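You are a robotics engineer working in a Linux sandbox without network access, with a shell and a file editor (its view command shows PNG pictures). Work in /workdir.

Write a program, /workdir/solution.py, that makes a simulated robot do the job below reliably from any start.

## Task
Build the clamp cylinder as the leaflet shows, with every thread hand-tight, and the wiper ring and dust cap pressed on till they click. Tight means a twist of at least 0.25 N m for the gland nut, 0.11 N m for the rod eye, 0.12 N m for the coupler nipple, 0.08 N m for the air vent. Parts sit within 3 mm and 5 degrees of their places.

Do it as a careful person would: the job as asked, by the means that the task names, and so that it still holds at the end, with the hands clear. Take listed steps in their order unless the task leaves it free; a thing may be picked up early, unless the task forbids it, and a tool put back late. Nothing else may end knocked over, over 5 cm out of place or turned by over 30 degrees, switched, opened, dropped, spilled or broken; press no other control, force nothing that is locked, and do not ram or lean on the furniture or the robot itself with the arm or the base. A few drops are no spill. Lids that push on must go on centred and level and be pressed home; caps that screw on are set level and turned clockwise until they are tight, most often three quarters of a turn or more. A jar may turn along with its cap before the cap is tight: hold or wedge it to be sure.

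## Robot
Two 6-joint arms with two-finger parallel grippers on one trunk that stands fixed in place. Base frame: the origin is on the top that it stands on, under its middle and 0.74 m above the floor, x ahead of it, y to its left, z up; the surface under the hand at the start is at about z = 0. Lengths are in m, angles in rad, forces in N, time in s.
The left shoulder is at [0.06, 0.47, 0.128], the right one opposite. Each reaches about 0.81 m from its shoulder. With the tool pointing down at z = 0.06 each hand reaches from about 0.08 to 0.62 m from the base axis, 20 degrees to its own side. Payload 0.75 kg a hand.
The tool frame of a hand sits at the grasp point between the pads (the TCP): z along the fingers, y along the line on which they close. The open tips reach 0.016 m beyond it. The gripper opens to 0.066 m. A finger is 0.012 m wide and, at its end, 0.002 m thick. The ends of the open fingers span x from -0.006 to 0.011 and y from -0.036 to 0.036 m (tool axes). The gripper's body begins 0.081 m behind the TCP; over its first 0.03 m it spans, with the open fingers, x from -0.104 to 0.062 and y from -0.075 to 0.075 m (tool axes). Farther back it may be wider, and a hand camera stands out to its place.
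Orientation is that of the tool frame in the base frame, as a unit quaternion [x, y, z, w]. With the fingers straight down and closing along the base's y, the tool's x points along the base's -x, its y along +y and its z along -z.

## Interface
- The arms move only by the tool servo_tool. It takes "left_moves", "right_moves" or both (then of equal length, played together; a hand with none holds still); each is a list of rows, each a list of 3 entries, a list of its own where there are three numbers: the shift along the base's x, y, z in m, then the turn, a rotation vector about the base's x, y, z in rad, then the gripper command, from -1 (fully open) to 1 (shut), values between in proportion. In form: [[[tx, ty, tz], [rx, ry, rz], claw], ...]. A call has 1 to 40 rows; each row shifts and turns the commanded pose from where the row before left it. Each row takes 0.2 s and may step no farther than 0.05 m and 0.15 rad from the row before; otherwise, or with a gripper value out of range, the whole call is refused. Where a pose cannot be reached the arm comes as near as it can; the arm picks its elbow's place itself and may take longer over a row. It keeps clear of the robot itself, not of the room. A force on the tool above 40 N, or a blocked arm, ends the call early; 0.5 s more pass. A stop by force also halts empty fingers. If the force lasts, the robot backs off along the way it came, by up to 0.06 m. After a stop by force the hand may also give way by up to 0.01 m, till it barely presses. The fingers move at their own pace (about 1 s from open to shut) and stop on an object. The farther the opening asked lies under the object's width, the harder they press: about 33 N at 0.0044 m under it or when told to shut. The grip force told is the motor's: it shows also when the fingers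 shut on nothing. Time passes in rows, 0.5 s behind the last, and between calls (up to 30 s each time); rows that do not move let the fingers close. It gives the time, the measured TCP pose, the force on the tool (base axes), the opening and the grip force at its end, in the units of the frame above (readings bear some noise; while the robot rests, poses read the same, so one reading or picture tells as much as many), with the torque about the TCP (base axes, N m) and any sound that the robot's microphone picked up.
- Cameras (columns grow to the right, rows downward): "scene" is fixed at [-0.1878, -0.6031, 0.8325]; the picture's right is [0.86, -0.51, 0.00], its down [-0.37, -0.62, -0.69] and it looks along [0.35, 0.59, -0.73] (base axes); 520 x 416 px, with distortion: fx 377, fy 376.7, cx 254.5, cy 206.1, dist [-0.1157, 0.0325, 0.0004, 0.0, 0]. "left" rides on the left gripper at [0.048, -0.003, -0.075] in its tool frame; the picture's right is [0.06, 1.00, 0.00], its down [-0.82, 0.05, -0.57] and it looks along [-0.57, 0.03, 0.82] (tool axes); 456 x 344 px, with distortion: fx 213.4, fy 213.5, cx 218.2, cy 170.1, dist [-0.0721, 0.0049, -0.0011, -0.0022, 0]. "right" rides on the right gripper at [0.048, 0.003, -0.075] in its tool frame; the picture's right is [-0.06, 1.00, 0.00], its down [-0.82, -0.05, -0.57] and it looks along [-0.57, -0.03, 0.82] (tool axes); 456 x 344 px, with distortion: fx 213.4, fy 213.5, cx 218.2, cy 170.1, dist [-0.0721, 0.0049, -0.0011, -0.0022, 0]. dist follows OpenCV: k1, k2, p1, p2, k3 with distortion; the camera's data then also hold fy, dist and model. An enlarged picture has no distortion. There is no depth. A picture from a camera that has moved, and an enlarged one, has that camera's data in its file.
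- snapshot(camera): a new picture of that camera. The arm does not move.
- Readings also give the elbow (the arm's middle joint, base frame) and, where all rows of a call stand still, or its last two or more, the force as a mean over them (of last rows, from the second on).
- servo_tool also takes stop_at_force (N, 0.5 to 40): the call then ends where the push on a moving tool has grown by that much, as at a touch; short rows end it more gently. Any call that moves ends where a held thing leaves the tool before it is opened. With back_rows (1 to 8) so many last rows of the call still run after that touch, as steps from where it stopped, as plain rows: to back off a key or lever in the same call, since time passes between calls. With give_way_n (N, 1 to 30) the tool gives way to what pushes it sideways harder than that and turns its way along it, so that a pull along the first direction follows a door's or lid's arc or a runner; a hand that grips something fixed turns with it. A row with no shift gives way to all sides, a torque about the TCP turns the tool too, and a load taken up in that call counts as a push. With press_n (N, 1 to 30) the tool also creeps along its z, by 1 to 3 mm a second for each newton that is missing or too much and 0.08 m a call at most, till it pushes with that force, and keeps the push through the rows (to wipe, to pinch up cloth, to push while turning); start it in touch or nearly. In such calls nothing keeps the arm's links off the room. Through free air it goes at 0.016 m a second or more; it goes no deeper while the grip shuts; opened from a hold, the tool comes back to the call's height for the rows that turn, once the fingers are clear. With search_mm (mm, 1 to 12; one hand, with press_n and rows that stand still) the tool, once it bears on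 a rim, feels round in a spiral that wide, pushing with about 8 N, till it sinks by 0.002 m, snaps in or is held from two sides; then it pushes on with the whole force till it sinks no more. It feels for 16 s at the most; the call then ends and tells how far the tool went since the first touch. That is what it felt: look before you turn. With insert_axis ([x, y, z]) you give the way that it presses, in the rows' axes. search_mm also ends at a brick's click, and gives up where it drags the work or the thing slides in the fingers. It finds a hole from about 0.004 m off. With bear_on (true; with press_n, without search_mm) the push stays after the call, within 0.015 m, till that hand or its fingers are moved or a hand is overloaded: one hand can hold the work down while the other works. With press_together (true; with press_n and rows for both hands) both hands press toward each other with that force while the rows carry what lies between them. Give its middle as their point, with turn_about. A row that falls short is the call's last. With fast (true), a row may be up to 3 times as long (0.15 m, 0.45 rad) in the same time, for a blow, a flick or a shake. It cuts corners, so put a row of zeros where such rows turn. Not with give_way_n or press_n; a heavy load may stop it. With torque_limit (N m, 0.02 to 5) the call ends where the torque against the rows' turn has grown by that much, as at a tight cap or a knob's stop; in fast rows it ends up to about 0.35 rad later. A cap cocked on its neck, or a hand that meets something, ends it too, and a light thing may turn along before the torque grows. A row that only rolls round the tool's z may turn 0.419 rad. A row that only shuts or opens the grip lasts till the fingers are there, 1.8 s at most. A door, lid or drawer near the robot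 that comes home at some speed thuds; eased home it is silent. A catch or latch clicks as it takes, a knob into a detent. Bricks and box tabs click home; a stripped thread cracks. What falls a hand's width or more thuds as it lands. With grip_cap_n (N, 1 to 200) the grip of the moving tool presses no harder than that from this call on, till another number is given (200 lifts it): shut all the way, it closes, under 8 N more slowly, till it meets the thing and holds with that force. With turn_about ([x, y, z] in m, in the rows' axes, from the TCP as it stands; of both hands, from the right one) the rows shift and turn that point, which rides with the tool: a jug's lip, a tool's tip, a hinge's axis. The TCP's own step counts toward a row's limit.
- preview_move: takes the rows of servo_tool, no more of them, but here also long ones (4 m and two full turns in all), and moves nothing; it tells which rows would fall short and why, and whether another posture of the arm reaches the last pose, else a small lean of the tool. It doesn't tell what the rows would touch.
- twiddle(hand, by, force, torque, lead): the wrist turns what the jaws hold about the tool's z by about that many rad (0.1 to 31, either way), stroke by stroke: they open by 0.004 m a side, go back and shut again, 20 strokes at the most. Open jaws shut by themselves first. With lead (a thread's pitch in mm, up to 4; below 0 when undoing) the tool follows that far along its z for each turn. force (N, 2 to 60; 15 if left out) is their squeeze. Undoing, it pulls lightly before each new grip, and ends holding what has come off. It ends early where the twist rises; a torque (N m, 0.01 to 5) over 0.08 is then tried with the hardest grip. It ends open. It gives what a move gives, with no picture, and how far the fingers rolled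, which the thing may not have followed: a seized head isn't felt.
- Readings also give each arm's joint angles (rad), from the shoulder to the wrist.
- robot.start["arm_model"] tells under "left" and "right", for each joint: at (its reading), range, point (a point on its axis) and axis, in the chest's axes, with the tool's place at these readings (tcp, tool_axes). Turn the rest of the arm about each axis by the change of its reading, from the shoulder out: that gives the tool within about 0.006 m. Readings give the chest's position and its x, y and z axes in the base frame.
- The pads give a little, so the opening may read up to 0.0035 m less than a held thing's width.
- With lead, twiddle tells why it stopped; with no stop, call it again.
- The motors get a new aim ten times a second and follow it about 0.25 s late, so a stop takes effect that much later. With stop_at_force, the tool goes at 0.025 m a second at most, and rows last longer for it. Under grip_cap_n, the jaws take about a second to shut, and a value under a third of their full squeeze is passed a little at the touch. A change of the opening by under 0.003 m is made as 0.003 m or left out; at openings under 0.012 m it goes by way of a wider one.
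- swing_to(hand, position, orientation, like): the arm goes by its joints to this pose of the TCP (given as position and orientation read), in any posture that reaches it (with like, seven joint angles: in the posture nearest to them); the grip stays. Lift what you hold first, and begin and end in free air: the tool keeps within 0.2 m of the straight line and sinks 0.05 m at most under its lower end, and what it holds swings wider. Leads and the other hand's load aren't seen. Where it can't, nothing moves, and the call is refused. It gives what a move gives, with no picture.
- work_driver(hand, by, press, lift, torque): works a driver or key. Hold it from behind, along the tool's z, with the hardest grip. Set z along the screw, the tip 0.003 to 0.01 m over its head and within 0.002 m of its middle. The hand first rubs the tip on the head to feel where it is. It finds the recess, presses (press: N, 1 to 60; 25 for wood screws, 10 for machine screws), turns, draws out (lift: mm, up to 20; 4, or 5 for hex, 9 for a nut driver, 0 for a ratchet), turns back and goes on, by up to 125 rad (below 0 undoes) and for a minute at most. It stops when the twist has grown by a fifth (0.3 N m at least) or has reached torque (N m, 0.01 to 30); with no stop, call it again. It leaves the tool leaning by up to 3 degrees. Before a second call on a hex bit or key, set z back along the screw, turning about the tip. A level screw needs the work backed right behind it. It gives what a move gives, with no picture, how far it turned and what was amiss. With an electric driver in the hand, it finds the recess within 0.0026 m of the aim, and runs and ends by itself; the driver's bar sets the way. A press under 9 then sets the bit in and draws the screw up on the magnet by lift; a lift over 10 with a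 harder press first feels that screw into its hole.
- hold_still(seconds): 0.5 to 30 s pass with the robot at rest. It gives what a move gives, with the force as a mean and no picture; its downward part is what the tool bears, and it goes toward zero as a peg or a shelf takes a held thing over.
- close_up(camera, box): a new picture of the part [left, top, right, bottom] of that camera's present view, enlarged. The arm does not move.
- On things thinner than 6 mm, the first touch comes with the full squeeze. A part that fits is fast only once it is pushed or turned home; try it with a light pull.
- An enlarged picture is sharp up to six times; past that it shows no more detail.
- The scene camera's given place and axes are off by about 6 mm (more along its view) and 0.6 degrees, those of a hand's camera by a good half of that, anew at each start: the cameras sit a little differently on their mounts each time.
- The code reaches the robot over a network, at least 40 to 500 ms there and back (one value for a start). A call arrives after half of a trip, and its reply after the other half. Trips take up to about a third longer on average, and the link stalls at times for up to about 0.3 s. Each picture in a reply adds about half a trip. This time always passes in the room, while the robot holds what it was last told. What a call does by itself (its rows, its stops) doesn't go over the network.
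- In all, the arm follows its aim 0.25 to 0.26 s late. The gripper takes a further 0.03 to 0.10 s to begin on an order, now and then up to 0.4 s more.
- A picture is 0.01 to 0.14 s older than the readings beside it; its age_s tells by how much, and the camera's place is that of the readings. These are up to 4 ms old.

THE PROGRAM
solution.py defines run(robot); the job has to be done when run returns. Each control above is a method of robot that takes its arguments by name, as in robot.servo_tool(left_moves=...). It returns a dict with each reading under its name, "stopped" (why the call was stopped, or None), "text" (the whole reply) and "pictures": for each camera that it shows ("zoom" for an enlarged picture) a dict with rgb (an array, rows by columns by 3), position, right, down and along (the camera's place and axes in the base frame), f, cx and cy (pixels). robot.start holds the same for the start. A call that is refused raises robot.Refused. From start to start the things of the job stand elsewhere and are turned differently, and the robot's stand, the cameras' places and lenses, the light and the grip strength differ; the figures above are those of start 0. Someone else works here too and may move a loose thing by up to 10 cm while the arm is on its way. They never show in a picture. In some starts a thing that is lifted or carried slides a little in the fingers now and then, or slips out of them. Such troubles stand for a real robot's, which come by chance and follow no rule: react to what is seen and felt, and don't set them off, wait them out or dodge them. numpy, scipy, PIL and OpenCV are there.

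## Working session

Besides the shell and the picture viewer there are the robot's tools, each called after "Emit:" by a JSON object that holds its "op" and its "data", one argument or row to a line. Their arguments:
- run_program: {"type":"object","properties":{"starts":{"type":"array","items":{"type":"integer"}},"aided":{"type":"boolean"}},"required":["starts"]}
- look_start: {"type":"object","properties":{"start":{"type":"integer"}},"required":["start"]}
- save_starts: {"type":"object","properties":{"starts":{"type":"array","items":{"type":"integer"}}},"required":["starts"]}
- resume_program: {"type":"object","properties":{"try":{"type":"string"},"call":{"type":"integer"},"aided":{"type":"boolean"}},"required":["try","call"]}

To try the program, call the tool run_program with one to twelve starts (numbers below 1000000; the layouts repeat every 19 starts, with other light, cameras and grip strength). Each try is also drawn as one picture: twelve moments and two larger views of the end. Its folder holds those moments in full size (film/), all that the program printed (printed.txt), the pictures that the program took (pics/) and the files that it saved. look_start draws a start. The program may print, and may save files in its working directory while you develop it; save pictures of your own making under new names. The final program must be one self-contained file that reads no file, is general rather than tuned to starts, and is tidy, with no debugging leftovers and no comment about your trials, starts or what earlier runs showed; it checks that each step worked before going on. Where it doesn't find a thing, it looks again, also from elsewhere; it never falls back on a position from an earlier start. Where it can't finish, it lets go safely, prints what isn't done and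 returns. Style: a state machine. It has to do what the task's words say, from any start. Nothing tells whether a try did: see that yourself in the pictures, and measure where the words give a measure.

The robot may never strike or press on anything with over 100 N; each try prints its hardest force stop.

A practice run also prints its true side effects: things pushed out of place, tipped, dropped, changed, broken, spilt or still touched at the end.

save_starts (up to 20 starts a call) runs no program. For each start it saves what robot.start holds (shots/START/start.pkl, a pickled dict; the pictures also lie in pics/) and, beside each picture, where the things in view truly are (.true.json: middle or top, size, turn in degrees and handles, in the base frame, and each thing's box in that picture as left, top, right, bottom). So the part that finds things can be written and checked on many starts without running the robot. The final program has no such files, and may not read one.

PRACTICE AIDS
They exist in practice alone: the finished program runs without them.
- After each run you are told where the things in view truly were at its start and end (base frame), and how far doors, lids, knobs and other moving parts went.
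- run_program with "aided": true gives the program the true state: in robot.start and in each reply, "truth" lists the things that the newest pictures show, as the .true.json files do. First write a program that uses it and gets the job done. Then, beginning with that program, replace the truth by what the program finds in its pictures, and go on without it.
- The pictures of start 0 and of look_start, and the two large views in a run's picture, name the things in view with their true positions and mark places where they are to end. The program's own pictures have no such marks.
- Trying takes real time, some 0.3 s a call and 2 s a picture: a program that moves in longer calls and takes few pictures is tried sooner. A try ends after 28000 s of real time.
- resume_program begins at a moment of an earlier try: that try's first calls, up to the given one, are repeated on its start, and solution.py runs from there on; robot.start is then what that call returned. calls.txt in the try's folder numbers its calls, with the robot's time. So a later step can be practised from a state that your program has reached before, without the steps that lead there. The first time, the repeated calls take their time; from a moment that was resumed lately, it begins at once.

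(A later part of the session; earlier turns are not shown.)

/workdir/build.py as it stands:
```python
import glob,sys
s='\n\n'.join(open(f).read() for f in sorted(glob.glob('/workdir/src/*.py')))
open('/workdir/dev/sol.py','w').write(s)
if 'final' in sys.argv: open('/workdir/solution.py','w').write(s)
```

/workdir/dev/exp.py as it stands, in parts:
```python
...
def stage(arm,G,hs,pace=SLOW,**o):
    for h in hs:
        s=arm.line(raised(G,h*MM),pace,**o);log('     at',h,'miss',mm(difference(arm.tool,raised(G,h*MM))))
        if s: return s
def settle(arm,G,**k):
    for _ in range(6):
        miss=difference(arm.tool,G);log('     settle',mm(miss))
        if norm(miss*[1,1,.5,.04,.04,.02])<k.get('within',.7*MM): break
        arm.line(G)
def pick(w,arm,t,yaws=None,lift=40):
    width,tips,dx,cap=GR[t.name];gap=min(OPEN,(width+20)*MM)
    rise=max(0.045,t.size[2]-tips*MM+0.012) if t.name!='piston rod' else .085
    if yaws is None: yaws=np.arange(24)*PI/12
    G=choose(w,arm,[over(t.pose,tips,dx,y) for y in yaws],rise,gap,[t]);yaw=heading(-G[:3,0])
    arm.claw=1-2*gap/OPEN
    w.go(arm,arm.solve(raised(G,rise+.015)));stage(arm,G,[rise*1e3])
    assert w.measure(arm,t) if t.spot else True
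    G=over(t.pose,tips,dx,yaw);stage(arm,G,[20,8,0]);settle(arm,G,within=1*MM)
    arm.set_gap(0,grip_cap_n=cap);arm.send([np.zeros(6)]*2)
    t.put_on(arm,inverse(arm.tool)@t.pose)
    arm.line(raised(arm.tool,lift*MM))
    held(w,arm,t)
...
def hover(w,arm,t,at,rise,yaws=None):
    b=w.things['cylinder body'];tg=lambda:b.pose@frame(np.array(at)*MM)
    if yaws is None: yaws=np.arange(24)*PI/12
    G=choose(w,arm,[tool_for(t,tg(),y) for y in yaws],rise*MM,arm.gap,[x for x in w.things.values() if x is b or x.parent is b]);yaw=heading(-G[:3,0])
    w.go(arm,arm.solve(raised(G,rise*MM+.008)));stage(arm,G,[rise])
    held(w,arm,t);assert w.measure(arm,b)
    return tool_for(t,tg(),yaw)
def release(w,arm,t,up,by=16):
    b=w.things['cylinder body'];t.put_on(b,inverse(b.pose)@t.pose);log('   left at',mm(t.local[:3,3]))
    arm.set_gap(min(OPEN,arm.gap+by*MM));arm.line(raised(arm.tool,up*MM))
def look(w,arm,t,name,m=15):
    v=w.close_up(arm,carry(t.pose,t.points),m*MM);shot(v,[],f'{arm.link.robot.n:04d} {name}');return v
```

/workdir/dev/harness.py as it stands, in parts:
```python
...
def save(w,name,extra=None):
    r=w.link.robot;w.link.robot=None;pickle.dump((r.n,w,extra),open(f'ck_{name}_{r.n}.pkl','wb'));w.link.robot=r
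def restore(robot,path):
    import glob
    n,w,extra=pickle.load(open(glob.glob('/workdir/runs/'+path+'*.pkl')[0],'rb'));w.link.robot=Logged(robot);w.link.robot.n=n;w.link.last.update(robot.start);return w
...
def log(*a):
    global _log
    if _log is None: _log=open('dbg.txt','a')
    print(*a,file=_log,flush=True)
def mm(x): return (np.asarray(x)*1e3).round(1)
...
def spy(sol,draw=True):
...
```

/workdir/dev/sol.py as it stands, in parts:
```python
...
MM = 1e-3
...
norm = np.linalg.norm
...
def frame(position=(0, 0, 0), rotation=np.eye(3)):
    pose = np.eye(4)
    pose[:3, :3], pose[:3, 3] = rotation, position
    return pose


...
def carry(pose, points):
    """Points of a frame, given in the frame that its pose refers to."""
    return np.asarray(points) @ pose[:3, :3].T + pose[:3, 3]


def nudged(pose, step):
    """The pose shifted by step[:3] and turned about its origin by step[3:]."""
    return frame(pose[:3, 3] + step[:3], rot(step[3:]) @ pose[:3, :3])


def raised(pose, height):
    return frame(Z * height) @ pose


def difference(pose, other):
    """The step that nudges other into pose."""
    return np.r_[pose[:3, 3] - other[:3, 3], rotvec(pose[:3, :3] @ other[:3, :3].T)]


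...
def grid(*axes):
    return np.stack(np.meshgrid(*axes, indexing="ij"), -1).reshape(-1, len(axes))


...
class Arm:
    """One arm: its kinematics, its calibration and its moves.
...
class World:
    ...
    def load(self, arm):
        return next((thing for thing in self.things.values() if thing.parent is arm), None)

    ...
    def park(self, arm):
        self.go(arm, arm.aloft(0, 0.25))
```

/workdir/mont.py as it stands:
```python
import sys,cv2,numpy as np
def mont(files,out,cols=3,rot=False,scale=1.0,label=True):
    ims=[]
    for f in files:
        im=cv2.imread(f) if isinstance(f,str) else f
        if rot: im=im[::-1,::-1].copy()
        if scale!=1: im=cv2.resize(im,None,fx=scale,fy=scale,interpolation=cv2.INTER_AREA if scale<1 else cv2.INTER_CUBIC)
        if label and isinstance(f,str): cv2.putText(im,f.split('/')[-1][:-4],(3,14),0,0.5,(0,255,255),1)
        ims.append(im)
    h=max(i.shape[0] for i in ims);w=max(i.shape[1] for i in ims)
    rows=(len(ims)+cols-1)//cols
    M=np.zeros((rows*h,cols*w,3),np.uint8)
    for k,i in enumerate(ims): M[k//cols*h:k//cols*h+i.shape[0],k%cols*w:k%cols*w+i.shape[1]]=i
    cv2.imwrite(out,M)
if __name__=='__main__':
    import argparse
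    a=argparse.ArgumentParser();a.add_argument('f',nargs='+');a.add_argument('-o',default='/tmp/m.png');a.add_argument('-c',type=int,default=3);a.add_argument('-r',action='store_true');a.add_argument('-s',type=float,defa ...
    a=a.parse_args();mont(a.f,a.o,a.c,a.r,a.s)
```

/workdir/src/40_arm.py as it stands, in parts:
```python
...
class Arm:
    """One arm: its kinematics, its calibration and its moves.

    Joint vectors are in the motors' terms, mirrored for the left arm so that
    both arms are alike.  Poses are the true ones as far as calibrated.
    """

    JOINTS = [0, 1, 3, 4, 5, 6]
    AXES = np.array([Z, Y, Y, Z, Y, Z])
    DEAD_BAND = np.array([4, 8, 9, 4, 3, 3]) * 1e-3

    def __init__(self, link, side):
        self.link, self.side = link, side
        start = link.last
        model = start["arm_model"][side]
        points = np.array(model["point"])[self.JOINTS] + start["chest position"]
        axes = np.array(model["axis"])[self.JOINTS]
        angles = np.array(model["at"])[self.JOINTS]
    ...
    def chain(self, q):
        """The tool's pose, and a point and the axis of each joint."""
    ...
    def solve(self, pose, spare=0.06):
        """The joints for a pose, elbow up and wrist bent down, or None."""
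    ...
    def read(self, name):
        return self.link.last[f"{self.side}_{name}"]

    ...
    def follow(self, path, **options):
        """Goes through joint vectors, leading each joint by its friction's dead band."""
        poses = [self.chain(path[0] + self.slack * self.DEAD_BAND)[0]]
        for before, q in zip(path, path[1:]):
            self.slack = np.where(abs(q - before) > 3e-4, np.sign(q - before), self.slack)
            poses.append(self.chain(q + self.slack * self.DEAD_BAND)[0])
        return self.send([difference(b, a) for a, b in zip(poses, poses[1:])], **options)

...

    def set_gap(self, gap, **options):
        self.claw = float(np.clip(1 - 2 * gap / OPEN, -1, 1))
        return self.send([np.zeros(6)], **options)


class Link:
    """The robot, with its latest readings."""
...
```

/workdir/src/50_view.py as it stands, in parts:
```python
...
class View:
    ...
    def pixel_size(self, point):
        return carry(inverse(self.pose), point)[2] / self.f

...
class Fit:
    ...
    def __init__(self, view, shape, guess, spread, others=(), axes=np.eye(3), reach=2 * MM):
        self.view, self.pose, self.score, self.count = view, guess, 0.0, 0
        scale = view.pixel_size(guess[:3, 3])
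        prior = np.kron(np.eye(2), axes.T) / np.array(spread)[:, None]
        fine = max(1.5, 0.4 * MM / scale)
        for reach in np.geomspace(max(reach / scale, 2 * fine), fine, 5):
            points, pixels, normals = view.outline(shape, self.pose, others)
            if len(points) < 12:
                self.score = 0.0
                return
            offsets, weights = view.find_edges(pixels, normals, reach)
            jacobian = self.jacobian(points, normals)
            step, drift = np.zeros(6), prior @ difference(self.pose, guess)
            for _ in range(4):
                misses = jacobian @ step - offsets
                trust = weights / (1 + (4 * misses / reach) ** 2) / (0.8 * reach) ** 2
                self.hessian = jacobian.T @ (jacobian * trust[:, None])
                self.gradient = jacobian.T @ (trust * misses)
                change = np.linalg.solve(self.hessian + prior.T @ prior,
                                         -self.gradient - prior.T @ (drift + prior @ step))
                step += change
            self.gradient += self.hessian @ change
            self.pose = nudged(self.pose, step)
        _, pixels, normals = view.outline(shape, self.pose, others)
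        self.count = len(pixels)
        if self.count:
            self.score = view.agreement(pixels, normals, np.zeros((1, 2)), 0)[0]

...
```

```bash
cd /workdir/runs/016_start10 && cat dbg.txt; ls; python3 ../../mont.py v_*.png -c 3 -s 1 -o /tmp/a.png
```

```text
  choose room 30.0 q [-1.12  0.08  1.89 -0.03  1.11 -0.06]
   69 t130 servo l 14  [213.3 136.2 203.8] F [0.6, -0.4, 2.9] Tz -0.04 gap 37.8 0.0  
   70 t131 servo l 3  [216.4 134.4 189.5] F [1.4, -1.3, 1.8] Tz -0.04 gap 37.8 0.1  
     at 85.0 miss [ 1.2  1.  -0.  -4.6 -8.3  1.4]
   zoom 71 piston rod q0.63 e0.73 n271 [218.8 147.6  81.3] [ 1.1 -0.4  1.5 -3.2 -0.3  0.3]
   72 t134 servo l 10  [212.8 131.8 122. ] F [0.1, 0.1, 1.6] Tz -0.02 gap 37.8 0.1  
     at 20 miss [-3.1 -1.6 -3.1 -1.6  8.1 -7. ]
   73 t135 servo l 3  [217.4 134.  114.3] F [-0.2, -0.5, 3.4] Tz -0.05 gap 37.8 0.0  
     at 8 miss [ 1.6  0.5  1.2  6.2 -6.8  3.6]
   74 t137 servo l 3  [214.7 133.4 105.3] F [-0.5, -0.6, 1.8] Tz 0.07 gap 37.8 0.0  
     at 0 miss [-1.3 -0.3  0.1 -4.   4.7  1.7]
     settle [-1.3 -0.3  0.1 -4.   4.7  1.7]
   75 t138 servo l 2  [217.2 134.2 105.3] F [-2.4, 5.1, -1.8] Tz -0.03 gap 37.8 0.0  
     settle [ 1.3  0.6  0.2  5.3 -2.8 -3.4]
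   76 t139 servo l 2  [215.  132.8 104.5] F [2.9, -5.5, 0.5] Tz -0.07 gap 37.8 0.0  
     settle [-0.9 -0.8 -0.6 -1.5  6.6  5.6]
   77 t140 servo l 2  [216.3 134.3 103.9] F [2.7, -5.6, 0.1] Tz 0.06 gap 37.8 0.1  
     settle [ 0.4  0.8 -1.1  2.7 -8.2 -4. ]
   78 t141 servo l 2  [215.2 132.9 106.6] F [-3.5, 5.9, -2.0] Tz 0.02 gap 37.8 0.0  
     settle [-0.8 -0.6  1.4 -4.3  8.   5.3]
   79 t142 servo l 2  [217.4 133.1 105.2] F [0.4, -0.4, 2.9] Tz -0.04 gap 37.8 0.1  
     settle [ 1.6 -0.4  0.1 -0.7 -7.2 -3.2]
   80 t143 servo l 2  [214.7 134.5 103.7] F [1.7, -6.1, -0.7] Tz 0.03 gap 37.8 0.1  
   81 t145 servo l 1 {'grip_cap_n': 200} [214.1 135.3 103.5] F [1.3, -3.4, -0.1] Tz -0.04 gap 17.5 33.0  
   82 t146 servo l 2  [214.1 135.4 103.5] F [2.0, -3.2, -0.9] Tz -0.05 gap 17.5 33.0  
   83 t148 servo l 7  [214.2 134.3 138.1] F [0.4, -0.9, -9.2] Tz -0.07 gap 17.5 32.9  
   held piston rod e0.57 n136 [ -2.3   1.5 104.8] axis [  24.6   -2.  -999.7] change [ -1.3   0.7   0.3  -0.  -14.3  -0.6]
  choose room 30.0 q [-1.25  0.45  1.24 -0.03  1.42  0.07]
   85 t152 servo l 10  [210.9   0.5 235.3] F [-3.8, 11.9, -10.5] Tz 0.07 gap 17.5 32.7  
   86 t153 servo l 2  [207.3   2.2 223.1] F [3.4, -13.4, 0.8] Tz -0.04 gap 17.5 32.8  
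     at 95 miss [-0.1 -1.9 -5.7 11.5  3.2 -1.2]
   held piston rod e0.54 n137 [ -3.1   1.4 104.7] axis [  30.1   -1.1 -999.5] change [-0.8 -0.1 -0.1  0.8 -5.5 -0.7]
   zoom 88 cylinder body q0.85 e0.76 n312 [215.4   7.4  57.8] [ 0.5  1.3  1.2  0.6  1.5 -1.1]
     settle [-0.1 -2.4 -0.8  6.1  2.5 -0.7]
   89 t155 servo l 2  [207.1   4.6 223.8] F [3.6, -13.6, -0.4] Tz 0.05 gap 17.5 33.1  
     settle [-0.3 -0.  -0.1  6.4  2.9 -1.4]
   91 t157 servo l 3 {'stop_at_force': 8} [208.2   5.5 209. ] F [4.1, -11.1, -0.6] Tz -0.02 gap 17.5 32.9  
     at 75 miss [ 0.8  0.8  0.  -6.8 -3.7  2.9]
   92 t160 servo l 6 {'stop_at_force': 8} [207.3   5.8 171.1] F [3.0, -10.0, -1.9] Tz 0.08 gap 17.5 32.7  
     at 40 miss [ 0.   1.  -2.8  2.2  1.8  0.1]
   93 t162 servo l 5 {'stop_at_force': 8} [207.    7.  144.1] F [4.0, -9.3, -2.1] Tz 0.05 gap 17.5 32.6  
     at 10 miss [-0.3  2.1  0.3  3.2  2.   0.1]
   94 t164 servo l 4 {'stop_at_force': 8} [207.5   6.8 130.5] F [1.8, -4.8, -2.1] Tz -0.03 gap 17.5 33.4  
     at -8 miss [ 0.2  1.8  4.5 -4.4 -2.6 -0.2]
   left at [-1.3  0.5 26.5]
   95 t165 servo l 1  [206.4   6.3 130.6] F [0.2, -2.6, -1.1] Tz -0.08 gap 33.5 0.1  
   96 t168 servo l 12  [206.    3.4 224.8] F [-2.6, 9.3, -4.3] Tz -0.01 gap 33.5 0.2  
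calls.txt
ck_rod_84.pkl
ck_rodin_97.pkl
dbg.txt
film
film.png
log.pkl
pics
printed.txt
solution.py
v_0071_piston_rod.png
v_0084_held_piston_rod.png
v_0087_held_piston_rod.png
v_0088_cylinder_body.png
v_0090_above.png
v_0097_rod_in.png
```

View /tmp/a.png

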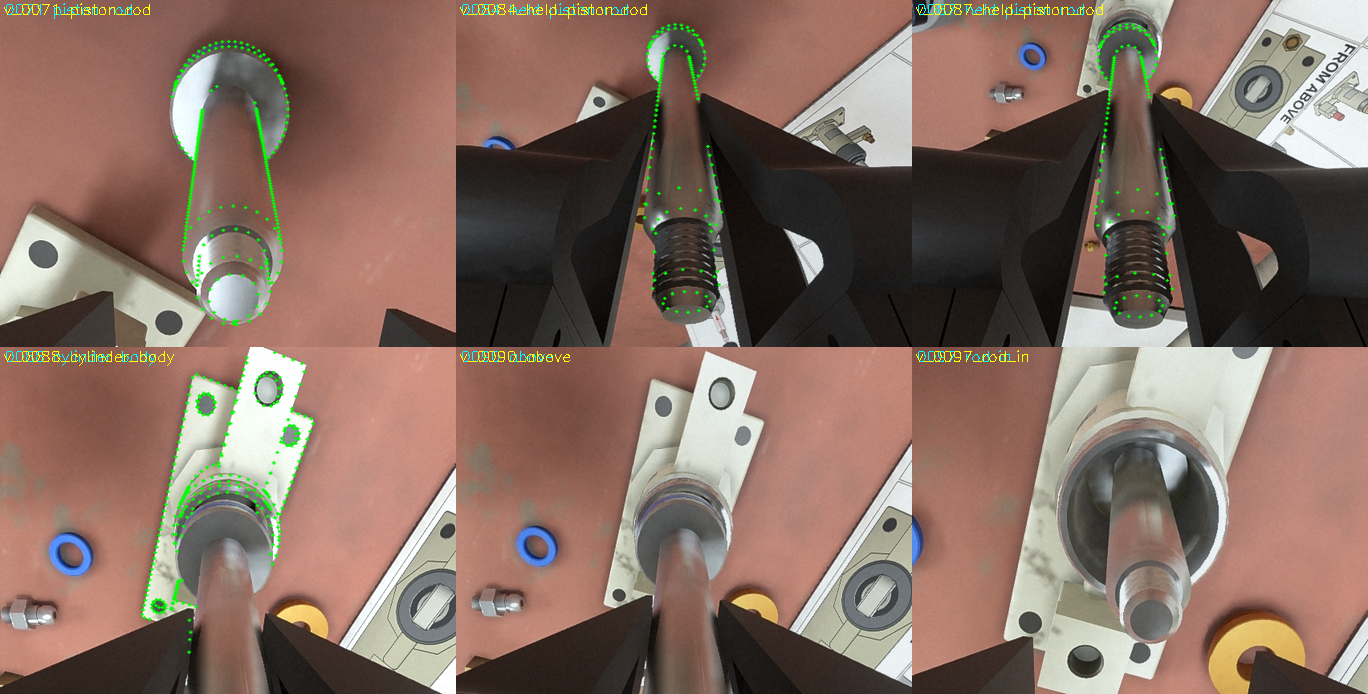

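```bash
cd /workdir/dev && cat > t7.py <<'E'
from lab import *
L=[]
for d in sys.argv[2:]: L+=load('../runs/'+d)[(1 if L else 0):]
lk=Link(types.SimpleNamespace(start=L[0][3]));a=Arm(lk,sys.argv[1]);C=a.tool;qp=a.q;cp=qp
for n,name,arg,r in L[1:]:
    lk.last.update(r)
    if name=='servo_tool' and a.side+'_moves' in arg:
        for m in arg[a.side+'_moves']: C=nudged(C,np.r_[m[0],m[1]])
        qc=a.solve(C,-1);q=a.q
        print(n,'dcmd',((qc-cp)*1e3).round(1),'dq',((q-qp)*1e3).round(1),'e',((qc-q)*1e3).round(1),r['stopped'] or '');qp=q;cp=qc
E
python3 t7.py left 015_start10 016_start10
```

```text
1 dcmd [ 926.2 -746.4  762.2    0.1  -34.3  918.8] dq [ 941.7 -739.9  745.4  -20.1  -21.6  939. ] e [-15.6  -6.5  16.8  20.2 -12.7 -20.2] 
3 dcmd [-540.9  385.8 -400.    24.5    5.1  -19. ] dq [-537.4  377.1 -390.6   21.7    7.7  -29. ] e [-19.1   2.2   7.4  23.  -15.3 -10.2] 
9 dcmd [-603.5 -158.3  225.  -303.7  165.6 -944.4] dq [-621.9 -146.3  205.2 -279.5  157.6 -962. ] e [-0.7 -9.7 27.2 -1.3 -7.3  7.4] 
17 dcmd [ 596.  -229.3  234.6  -59.4 -339.2 -937. ] dq [ 581.2 -233.9  236.4  -40.8 -328.9 -962. ] e [ 14.   -5.2  25.5 -19.8 -17.6  32.5] 
20 dcmd [-665.9  444.7 -463.   122.6 -164.  -631.4] dq [-663.3  454.6 -479.3  130.7 -139.4 -619. ] e [ 11.4 -15.1  41.9 -27.9 -42.3  20.1] 
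25 dcmd [ 223.5 -210.2  218.7  540.3  521.9 3484.1] dq [ 242.5 -198.1  218.8  497.   518.4 3517. ] e [ -7.7 -27.2  41.8  15.4 -38.7 -12.8] 
32 dcmd [-516.9  132.8 -145.1   44.7 -216.2  515.6] dq [-517.   125.8 -141.1   46.8 -201.9  509. ] e [ -7.6 -20.2  37.8  13.2 -53.   -6.1] 
35 dcmd [ 549.6 -135.5  156.1  -50.  -201.   499.1] dq [ 542.2 -117.7  144.6  -45.4 -198.9  501. ] e [ -0.2 -38.   49.3   8.6 -55.1  -8.1] 
39 dcmd [-346.7  120.7 -191.6 -339.9  196.6  653.8] dq [-351.7  105.  -181.  -315.3  196.2  630. ] e [  4.7 -22.3  38.8 -16.  -54.7  15.7] 
41 dcmd [  103.2   218.6  -238.7  -220.5   -69.5 -1527.9] dq [  112.    218.7  -255.5  -255.1   -73.2 -1511. ] e [ -4.  -22.5  55.6  18.5 -51.1  -1.2] 
45 dcmd [ 1175.1  -568.3   611.8   256.     36.4 -1108.5] dq [ 1178.9  -580.4   639.4   254.3     2.3 -1098. ] e [ -7.9 -10.3  28.   20.2 -17.1 -11.6] 
69 dcmd [-1113.5   350.4    15.3   -30.7  -351.1   -60. ] dq [-1107.6   325.     29.1   -27.6  -342.6   -59. ] e [-13.7  15.   14.1  17.1 -25.6 -12.6] 
70 dcmd [ -1.8   8.2  38.8  13.6 -59.6  -2.5] dq [ -0.7   1.4  46.8  10.7 -68.8  -2. ] e [-14.9  21.8   6.1  20.  -16.4 -13.1] 
72 dcmd [  -0.2   57.5  149.2  -12.9 -199.     5. ] dq [  -5.4   60.4  156.7  -14.2 -207.1    7. ] e [ -9.7  18.8  -1.5  21.4  -8.3 -15. ] 
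73 dcmd [ 13.    8.8  20.5  16.9 -31.1 -11.8] dq [  4.8   9.5  15.   17.9 -24.1 -12. ] e [ -1.5  18.1   4.   20.4 -15.3 -14.8] 
74 dcmd [  0.4   8.9  21.4 -17.3 -33.2  12.8] dq [  0.2   6.8  24.  -15.9 -34.9   8. ] e [ -1.4  20.2   1.4  19.  -13.5 -10. ] 
75 dcmd [  0.2   2.  -20.2  14.5   7.9  -6.6] dq [ 1.5  3.9 -5.5 11.7  6.7  2. ] e [ -2.7  18.2 -13.2  21.8 -12.3 -18.6] 
76 dcmd [ -9.4 -17.9  21.2 -13.1 -10.9  -2.9] dq [ -0.8   0.8   1.9 -12.4  -4.8  -5. ] e [-11.2  -0.4   6.   21.  -18.5 -16.5] 
77 dcmd [-0.4 -2.8  1.7 15.1 -0.4  8.3] dq [-3.2 -3.5  6.4 16.4 -5.6  0. ] e [ -8.4   0.3   1.3  19.7 -13.3  -8.2] 
78 dcmd [ 10.6  16.8 -23.5 -17.4  11.8   2.4] dq [  5.   -0.6  -8.5 -19.   10.    3. ] e [ -2.8  17.7 -13.7  21.4 -11.4  -8.8] 
79 dcmd [-10.2   1.5  21.4  17.9 -10.3  -7. ] dq [-2.2  2.3  1.8 16.5 -7.6  0. ] e [-10.8  16.9   5.8  22.8 -14.1 -15.8] 
80 dcmd [ -0.2 -16.9   1.5 -14.7   9.1  -0.5] dq [-0.7 -0.3  5.8 -9.4  3.   0. ] e [-10.3   0.3   1.5  17.4  -8.1 -16.3] 
81 dcmd [0. 0. 0. 0. 0. 0.] dq [-0.3  0.1  0.4 -0.2  4.2 -1. ] e [-10.    0.1   1.2  17.6 -12.2 -15.3] 
82 dcmd [0. 0. 0. 0. 0. 0.] dq [ 0.1  0.1 -0.2  0.   0.8  0. ] e [-10.1   0.1   1.4  17.6 -13.1 -15.3] 
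83 dcmd [   0.1  -43.5 -103.3   -0.9  128.7    2.6] dq [ -0.1 -28.2 -86.8  -0.1 127.6  -2. ] e [ -9.9 -15.2 -15.1  16.8 -11.9 -10.7] 
85 dcmd [-124.1  444.3 -955.9    5.1  527.1  154.8] dq [-123.6  437.5 -968.2    1.2  524.6  140. ] e [-10.3  -8.4  -2.8  20.7  -9.4   4. ] 
86 dcmd [ -5.2 -37.3  74.3   1.6 -32.7 -12.3] dq [ -6.7  -6.8  52.4   2.1 -25.7  -6. ] e [ -8.7 -39.   19.1  20.2 -16.4  -2.3] 
89 dcmd [  9.8 -16.6  24.2   0.2 -14.3   7. ] dq [  1.3 -10.4  14.6  -0.3  -3.8   2. ] e [ -0.3 -45.2  28.7  20.6 -26.9   2.7] 
91 dcmd [  0.2 -18.7  80.7   0.9 -68.9  -8.2] dq [  2.  -27.   94.2   2.  -81.8  -2. ] e [ -2.1 -36.9  15.2  19.6 -14.   -3.5] 
92 dcmd [  -9.6   10.4  126.2   -1.5 -112.9   -0.7] dq [  -0.5   -3.2  131.8   -2.2 -118.4    2. ] e [-11.1 -23.3   9.6  20.3  -8.6  -6.2] 
93 dcmd [ -1.2   3.3  85.3   1.2 -91.3  -2.6] dq [  0.1   1.3  87.7   0.  -88.1   0. ] e [-12.4 -21.4   7.2  21.4 -11.8  -8.8] 
94 dcmd [ -1.2  11.1  43.4   1.1 -58.1  -2.2] dq [ -0.    1.   44.4   2.  -54.    0. ] e [-13.5 -11.3   6.2  20.6 -15.9 -11. ] 
95 dcmd [0. 0. 0. 0. 0. 0.] dq [-3.4 -0.4  0.3  2.2 -1.5 -3. ] e [-10.1 -10.9   5.9  18.4 -14.4  -8. ] 
96 dcmd [   0.1   11.2 -320.1   -0.2  296.9    5.4] dq [  -2.7    2.3 -318.7    0.1  298.4    0. ] e [ -7.3  -2.    4.5  18.  -15.9  -2.6] 
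```

```bash
cd /workdir && python3 - <<'E'
def sub(f,a,b):
    s=open(f).read(); assert a in s,(f,a); open(f,'w').write(s.replace(a,b))
s=open('src/40_arm.py').read()
i=s.index("    def settle(");j=s.index("    def set_gap(")
s=s[:i]+'''    def settle(self, goal, within=0.6 * MM, ahead=0.0):
        """Brings a point ahead of the tool to its goal, stirring as few joints as will do."""
        weights, lead = np.array([1, 1, 0.4, 0.03, 0.03, 0.01]), frame(Z * ahead)
        for _ in range(7):
            q = self.q
            tool, points, axes = self.chain(q + self.offsets)
            miss = weights * difference(goal @ lead, tool @ lead)
            if norm(miss) < within:
                break
            effects = np.c_[np.cross(axes, (tool @ lead)[:3, 3] - points), axes] * weights
            options = []
            for stirred in grid(*[(0, 1)] * 6)[1:]:
                jacobian = effects.T * stirred
                step = np.linalg.lstsq(jacobian, miss, rcond=1e-3)[0]
                options.append((np.hypot(norm(jacobian @ step - miss), norm(jacobian) * 0.001), step))
            step = min(options, key=lambda option: option[0])[1]
            self.follow([q, q + step, q + step])

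'''+s[j:]
s=s.replace("np.array([4, 8, 9, 4, 3, 3]) * 1e-3","np.array([3.8, 8.5, 8.5, 1.5, 2.5, 3.5]) * 1e-3")
open('src/40_arm.py','w').write(s)
sub('src/50_view.py',"""        scale = view.pixel_size(guess[:3, 3])
""","""        scale = max(min(view.pixel_size(carry(guess, solid.centre)) for solid in shape), 0.02 * MM)
""")
s=open('dev/exp.py').read()
i=s.index("def settle(");j=s.index("def pick(")
s=s[:i]+'''def settle(arm,G,**k):
    n=arm.link.robot.n;m=difference(arm.tool,G);arm.settle(G,**k);log('     settled',mm(m),'->',mm(difference(arm.tool,G)),'in',arm.link.robot.n-n)
'''+s[j:]
open('dev/exp.py','w').write(s)
E
python3 build.py; cat > solution.py <<'E'
import sys; sys.path.insert(0,'/workdir/dev')
from exp import *
def run(robot):
    spy(sol);w=restore(robot,'016_start10/ck_rodin');L,R=w.arms;T=w.things;b=T['cylinder body']
    T['piston rod'].local=frame(Z*.0245)
    t=T['stop tube'];pick(w,L,t)
    G=hover(w,L,t,(0,0,105),88);settle(L,raised(G,.084),ahead=.026);look(w,L,t,'above')
    stage(L,G,[60,0],stop_at_force=8);release(w,L,t,80,8);t.local=frame(Z*.0385);look(w,L,T['piston rod'],'tube in');save(w,'tubein')
    t=T['return spring'];pick(w,L,t)
    G=hover(w,L,t,(0,0,93),100);settle(L,raised(G,.096),ahead=.04);look(w,L,t,'above')
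    stage(L,G,[40,0],stop_at_force=8);release(w,L,t,80,8);t.local=frame(Z*.0385);look(w,L,T['piston rod'],'spring in');save(w,'springin')
    w.park(L);save(w,'parked')
    t=T['guide bush'];pick(w,R,t)
    G=hover(w,R,t,(0,0,98),95);settle(R,raised(G,.09),ahead=.03);look(w,R,t,'above')
    stage(R,G,[65,20,-2],stop_at_force=8);release(w,R,t,80,12);look(w,R,t,'bush in');save(w,'bushin')
E
```

```text
(no output)
```

Emit:
{"op": "resume_program", "data": {
  "try": "016_start10",
  "call": 97
}}

```text
start 10: the program crashed; ended at 264 s after 55 calls; force stops 0; side effects: none; picture: runs/017_start10/film.png
truly, at the start (base frame, m): cylinder body middle [0.217, 0.006, 0.056], turned -89.0 degrees; piston rod middle [0.222, 0.146, 0.08], turned 176.0 degrees; stop tube middle [0.087, 0.164, 0.015], turned 129.0 degrees; return spring middle [0.172, 0.371, 0.027], turned 107.0 degrees; guide bush middle [0.299, -0.049, 0.011], turned 89.0 degrees; rod seal middle [0.121, -0.048, 0.004], turned 141.0 degrees; coupler nipple middle [0.096, -0.103, 0.011], turned 107.0 degrees; air vent middle [0.273, -0.387, 0.009], turned 112.0 degrees; dust cap middle [0.317, -0.176, 0.011], turned -98.0 degrees; gland nut middle [0.13, -0.338, 0.02], turned 80.0 degrees; wiper ring middle [0.226, -0.198, 0.006], turned 82.0 degrees; rod eye middle [0.233, -0.125, 0.011], turned -57.0 degrees; leaflet middle [0.453, 0.107, 0.133], turned -95.0 degrees; fitting holder middle [0.1, -0.225, 0.01], turned -90.0 degrees
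truly, at the end (base frame, m): cylinder body middle [0.217, 0.006, 0.056], turned -89.0 degrees; piston rod middle [0.217, 0.017, 0.104], turned 162.0 degrees; guide bush middle [0.304, 0.048, 0.011], turned 89.0 degrees; rod seal middle [0.121, -0.048, 0.004], turned 141.0 degrees; coupler nipple middle [0.096, -0.103, 0.011], turned 107.0 degrees; air vent middle [0.273, -0.387, 0.009], turned 112.0 degrees; dust cap middle [0.317, -0.176, 0.011], turned -98.0 degrees; gland nut middle [0.13, -0.338, 0.02], turned 80.0 degrees; wiper ring middle [0.226, -0.198, 0.006], turned 82.0 degrees; rod eye middle [0.233, -0.125, 0.011], turned -57.0 degrees; leaflet middle [0.453, 0.107, 0.133], turned -95.0 degrees; fitting holder middle [0.1, -0.225, 0.01], turned -90.0 degrees
Traceback (most recent call last):
  File "solution.py", line 13, in run
    t=T['guide bush'];pick(w,R,t)
                      ~~~~^^^^^^^
  File "/workdir/dev/exp.py", line 33, in pick
    assert w.measure(arm,t) if t.spot else True
           ^^^^^^^^^^^^^^^^^^^^^^^^^^^^^^^^^^^^
AssertionError
```

```bash
cd /workdir/runs/017_start10 && cut -c1-170 dbg.txt | grep -v 'servo . [12] *\[' ; python3 ../../mont.py v_*.png -c 4 -s 0.75 -o /tmp/a.png
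```

```text
  choose room 30.0 q [-1.51  0.08  2.21 -0.03  0.8  -0.44]
   98 t172 servo l 13  [ 76.2 153.1  91.6] F [0.9, -1.1, 2.8] Tz -0.07 gap 46.4 0.0  
   99 t174 servo l 4  [ 75.6 152.4  69.2] F [0.2, -1.2, 2.3] Tz -0.06 gap 46.4 0.1  
     at 45.0 miss [-0.4  1.3 -1.1 -3.3 -5.2  1.3]
   zoom 100 stop tube q0.77 e0.92 n213 [ 82.3 162.9  15.6] [ 1.  -0.1  0.6 -7.8 -5.4 -0.1]
   101 t176 servo l 4  [ 77.4 154.2  43.8] F [-0.4, 2.2, 0.6] Tz 0.08 gap 46.4 0.1  
     at 20 miss [ 0.5  3.2 -1.7 10.6  2.3 -1.2]
   102 t177 servo l 3  [ 77.  148.8  35.5] F [0.6, -0.4, 1.9] Tz -0.07 gap 46.4 0.1  
     at 8 miss [ -0.   -2.2   1.8 -10.6  -0.    9. ]
   103 t178 servo l 3  [ 75.7 150.   25.5] F [0.2, -0.2, 3.0] Tz 0.06 gap 46.4 0.1  
     at 0 miss [-1.3 -1.1 -0.1  2.3 -3.8 -5.8]
     settled [-1.3 -1.1 -0.1  2.3 -3.8 -5.8] -> [ 0.2  0.1 -0.5  0.5  6.1  2.4] in 2
   106 t182 servo l 1 {'grip_cap_n': 200} [ 77.7 151.3  25.1] F [-0.1, -2.3, -0.2] Tz 0.01 gap 24.6 33.6  
   108 t185 servo l 7  [ 77.3 150.3  66.4] F [-0.5, 0.7, -3.5] Tz 0.02 gap 24.6 32.8  
   held stop tube e0.74 n190 [ 1.9  1.  25.7] axis [  20.3   -2.5 -999.8] change [ -0.6   1.6   0.2  -0.7 -16.7   0.1]
  choose room 30.0 q [-1.25  0.46  1.25 -0.03  1.4   0.08]
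   110 t190 servo l 14  [212.9  -0.8 222.1] F [2.7, -7.2, 3.6] Tz 0.06 gap 24.6 33.0  
     at 88 miss [-2.1 -1.5 -5.8 10.8  5.3 -8.2]
   held stop tube e0.72 n188 [ 1.9  1.  25.6] axis [  21.    -5.5 -999.8] change [ 0.   0.1 -0.1 -2.9 -0.7 -0.4]
   zoom 113 cylinder body q0.86 e0.76 n308 [215.    7.   57.2] [ 0.2  0.7  0.6 -0.5 -1.1 -0.9]
     settled [-2.1 -1.5 -1.8 10.9  2.4 -8. ] -> [ -0.4  -0.2   0.2   6.1 -12.4   0.1] in 1
   116 t195 servo l 5 {'stop_at_force': 8} [207.2   3.4 191.8] F [3.8, -10.0, 1.8] Tz 0.06 gap 24.6 32.9  
     at 60 miss [-1.1  0.5  1.5 -5.1 -1.1  0.3]
   117 t199 servo l 9 {'stop_at_force': 8} [208.1   6.  133.9] F [1.0, -3.6, 3.5] Tz 0.04 gap 24.6 33.6  
     at 0 miss [-0.4  3.   3.6 -6.8 -4.1 -1. ]
   left at [ -2.8  -0.2 108.6]
   119 t203 servo l 12  [207.8   4.4 211.6] F [-4.0, 9.0, -4.6] Tz -0.04 gap 32.4 0.0  
  choose room 13.9 q [-0.77 -0.51  2.73 -0.03  0.86  0.03]
   121 t209 servo l 19  [166.7 358.2 105.6] F [0.1, -0.8, 2.8] Tz -0.06 gap 55.4 0.1  
   122 t210 servo l 4  [167.3 358.5  82.2] F [-1.1, -0.9, 1.9] Tz 0.07 gap 55.4 0.1  
     at 45.0 miss [-0.5  0.2  0.2 -4.8  0.9 -4.5]
   zoom 123 return spring q0.78 e0.74 n266 [165.  372.   26.9] [  1.7   0.5   0.4 -12.2  -9.1  -2.7]
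   124 t213 servo l 5  [168.2 360.8  57.5] F [0.5, 0.9, 3.5] Tz -0.01 gap 55.4 0.0  
     at 20 miss [-0.5  2.   0.1  4.1 -1.   4.4]
   125 t214 servo l 3  [168.  357.7  45.8] F [-1.3, -0.6, 2.1] Tz 0.07 gap 55.4 0.0  
     at 8 miss [-0.8 -1.3  0.4 -1.5  6.2 -9.5]
   126 t215 servo l 3  [169.1 359.9  38.4] F [0.2, -0.3, 2.2] Tz -0.04 gap 55.4 0.0  
     at 0 miss [ 0.3  0.8  1.   1.1 -3.8  4. ]
     settled [ 0.3  0.8  1.   1.1 -3.8  4. ] -> [ 0.3  0.8  1.   1.1 -3.8  4. ] in 0
   127 t217 servo l 1 {'grip_cap_n': 15} [169.3 359.9  38. ] F [0.3, -0.6, 2.7] Tz 0.04 gap 35.5 12.1  
   129 t221 servo l 7  [167.9 360.6  78.8] F [-0.8, -0.4, -4.8] Tz 0.02 gap 35.5 12.8  
   held return spring e0.63 n244 [ 0.8  0.1 39.3] axis [  32.6    3.4 -999.5] change [ -1.6   1.1   0.9  -0.2 -34.6  -0.6]
  choose room 30.0 q [-1.25  0.47  1.23 -0.02  1.43  0.07]
   131 t228 servo l 24  [210.7  -5.1 225.4] F [4.8, -12.2, 3.6] Tz 0.03 gap 35.5 12.7  
   132 t229 servo l 4  [211.1   4.7 240.1] F [3.7, -12.4, 2.7] Tz 0.01 gap 35.5 13.0  
   133 t231 servo l 3  [210.    4.4 231.5] F [4.5, -10.9, 3.6] Tz -0.02 gap 35.5 12.7  
     at 100 miss [ 0.9  1.2 -0.4 -1.9 -0.7  4. ]
   held return spring e0.63 n250 [ 0.7  0.1 40. ] axis [  35.     9.1 -999.3] change [-0.1 -0.1  0.7  5.7 -2.4  1.3]
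   zoom 135 cylinder body q0.85 e0.75 n310 [215.1   7.5  57.4] [ 0.3  0.7  0.9  1.1 -2.  -0.8]
     settled [ 1.1  1.2  2.9 -5.7  4.2  4.2] -> [0.5 0.7 0.8 0.5 7.5 0.9] in 7
   144 t243 servo l 9 {'stop_at_force': 8} [207.6   5.1 171.8] F [4.2, -11.1, 1.2] Tz -0.07 gap 35.5 12.2  
     at 40 miss [-1.   1.7 -0.7  5.   1.8 -1.1]
   145 t246 servo l 6 {'stop_at_force': 8} [208.1   4.5 134.5] F [1.2, -2.5, 1.4] Tz -0.07 gap 35.5 12.3  
     at 0 miss [-0.6  1.   2.  -7.1 -4.  -3.2]
   left at [-0.7 -0.4 95. ]
   147 t250 servo l 12  [208.2   3.1 216.9] F [-3.4, 8.5, -4.5] Tz 0.05 gap 43.7 0.0  
   149 t256 servo l 18  [321.6 462.6 315.8] F [4.8, -0.3, 3.9] Tz -0.07 gap 43.7 0.0  
  choose room 14.7 q [ 1.03  0.55  1.44  0.05  1.17 -2.06]
   150 t262 servo r 28  [295.9 -56.   85.1] F [-3.8, -5.3, -0.5] Tz -0.03 gap 65.9 0.0  
   151 t264 servo r 3  [294.2 -55.6  71.6] F [3.3, 5.8, 0.1] Tz 0.05 gap 65.9 0.1  
     at 45.0 miss [ -2.4  -1.6  -3.4 -11.8   7.2   3.7]
   zoom 152 guide bush - 
```

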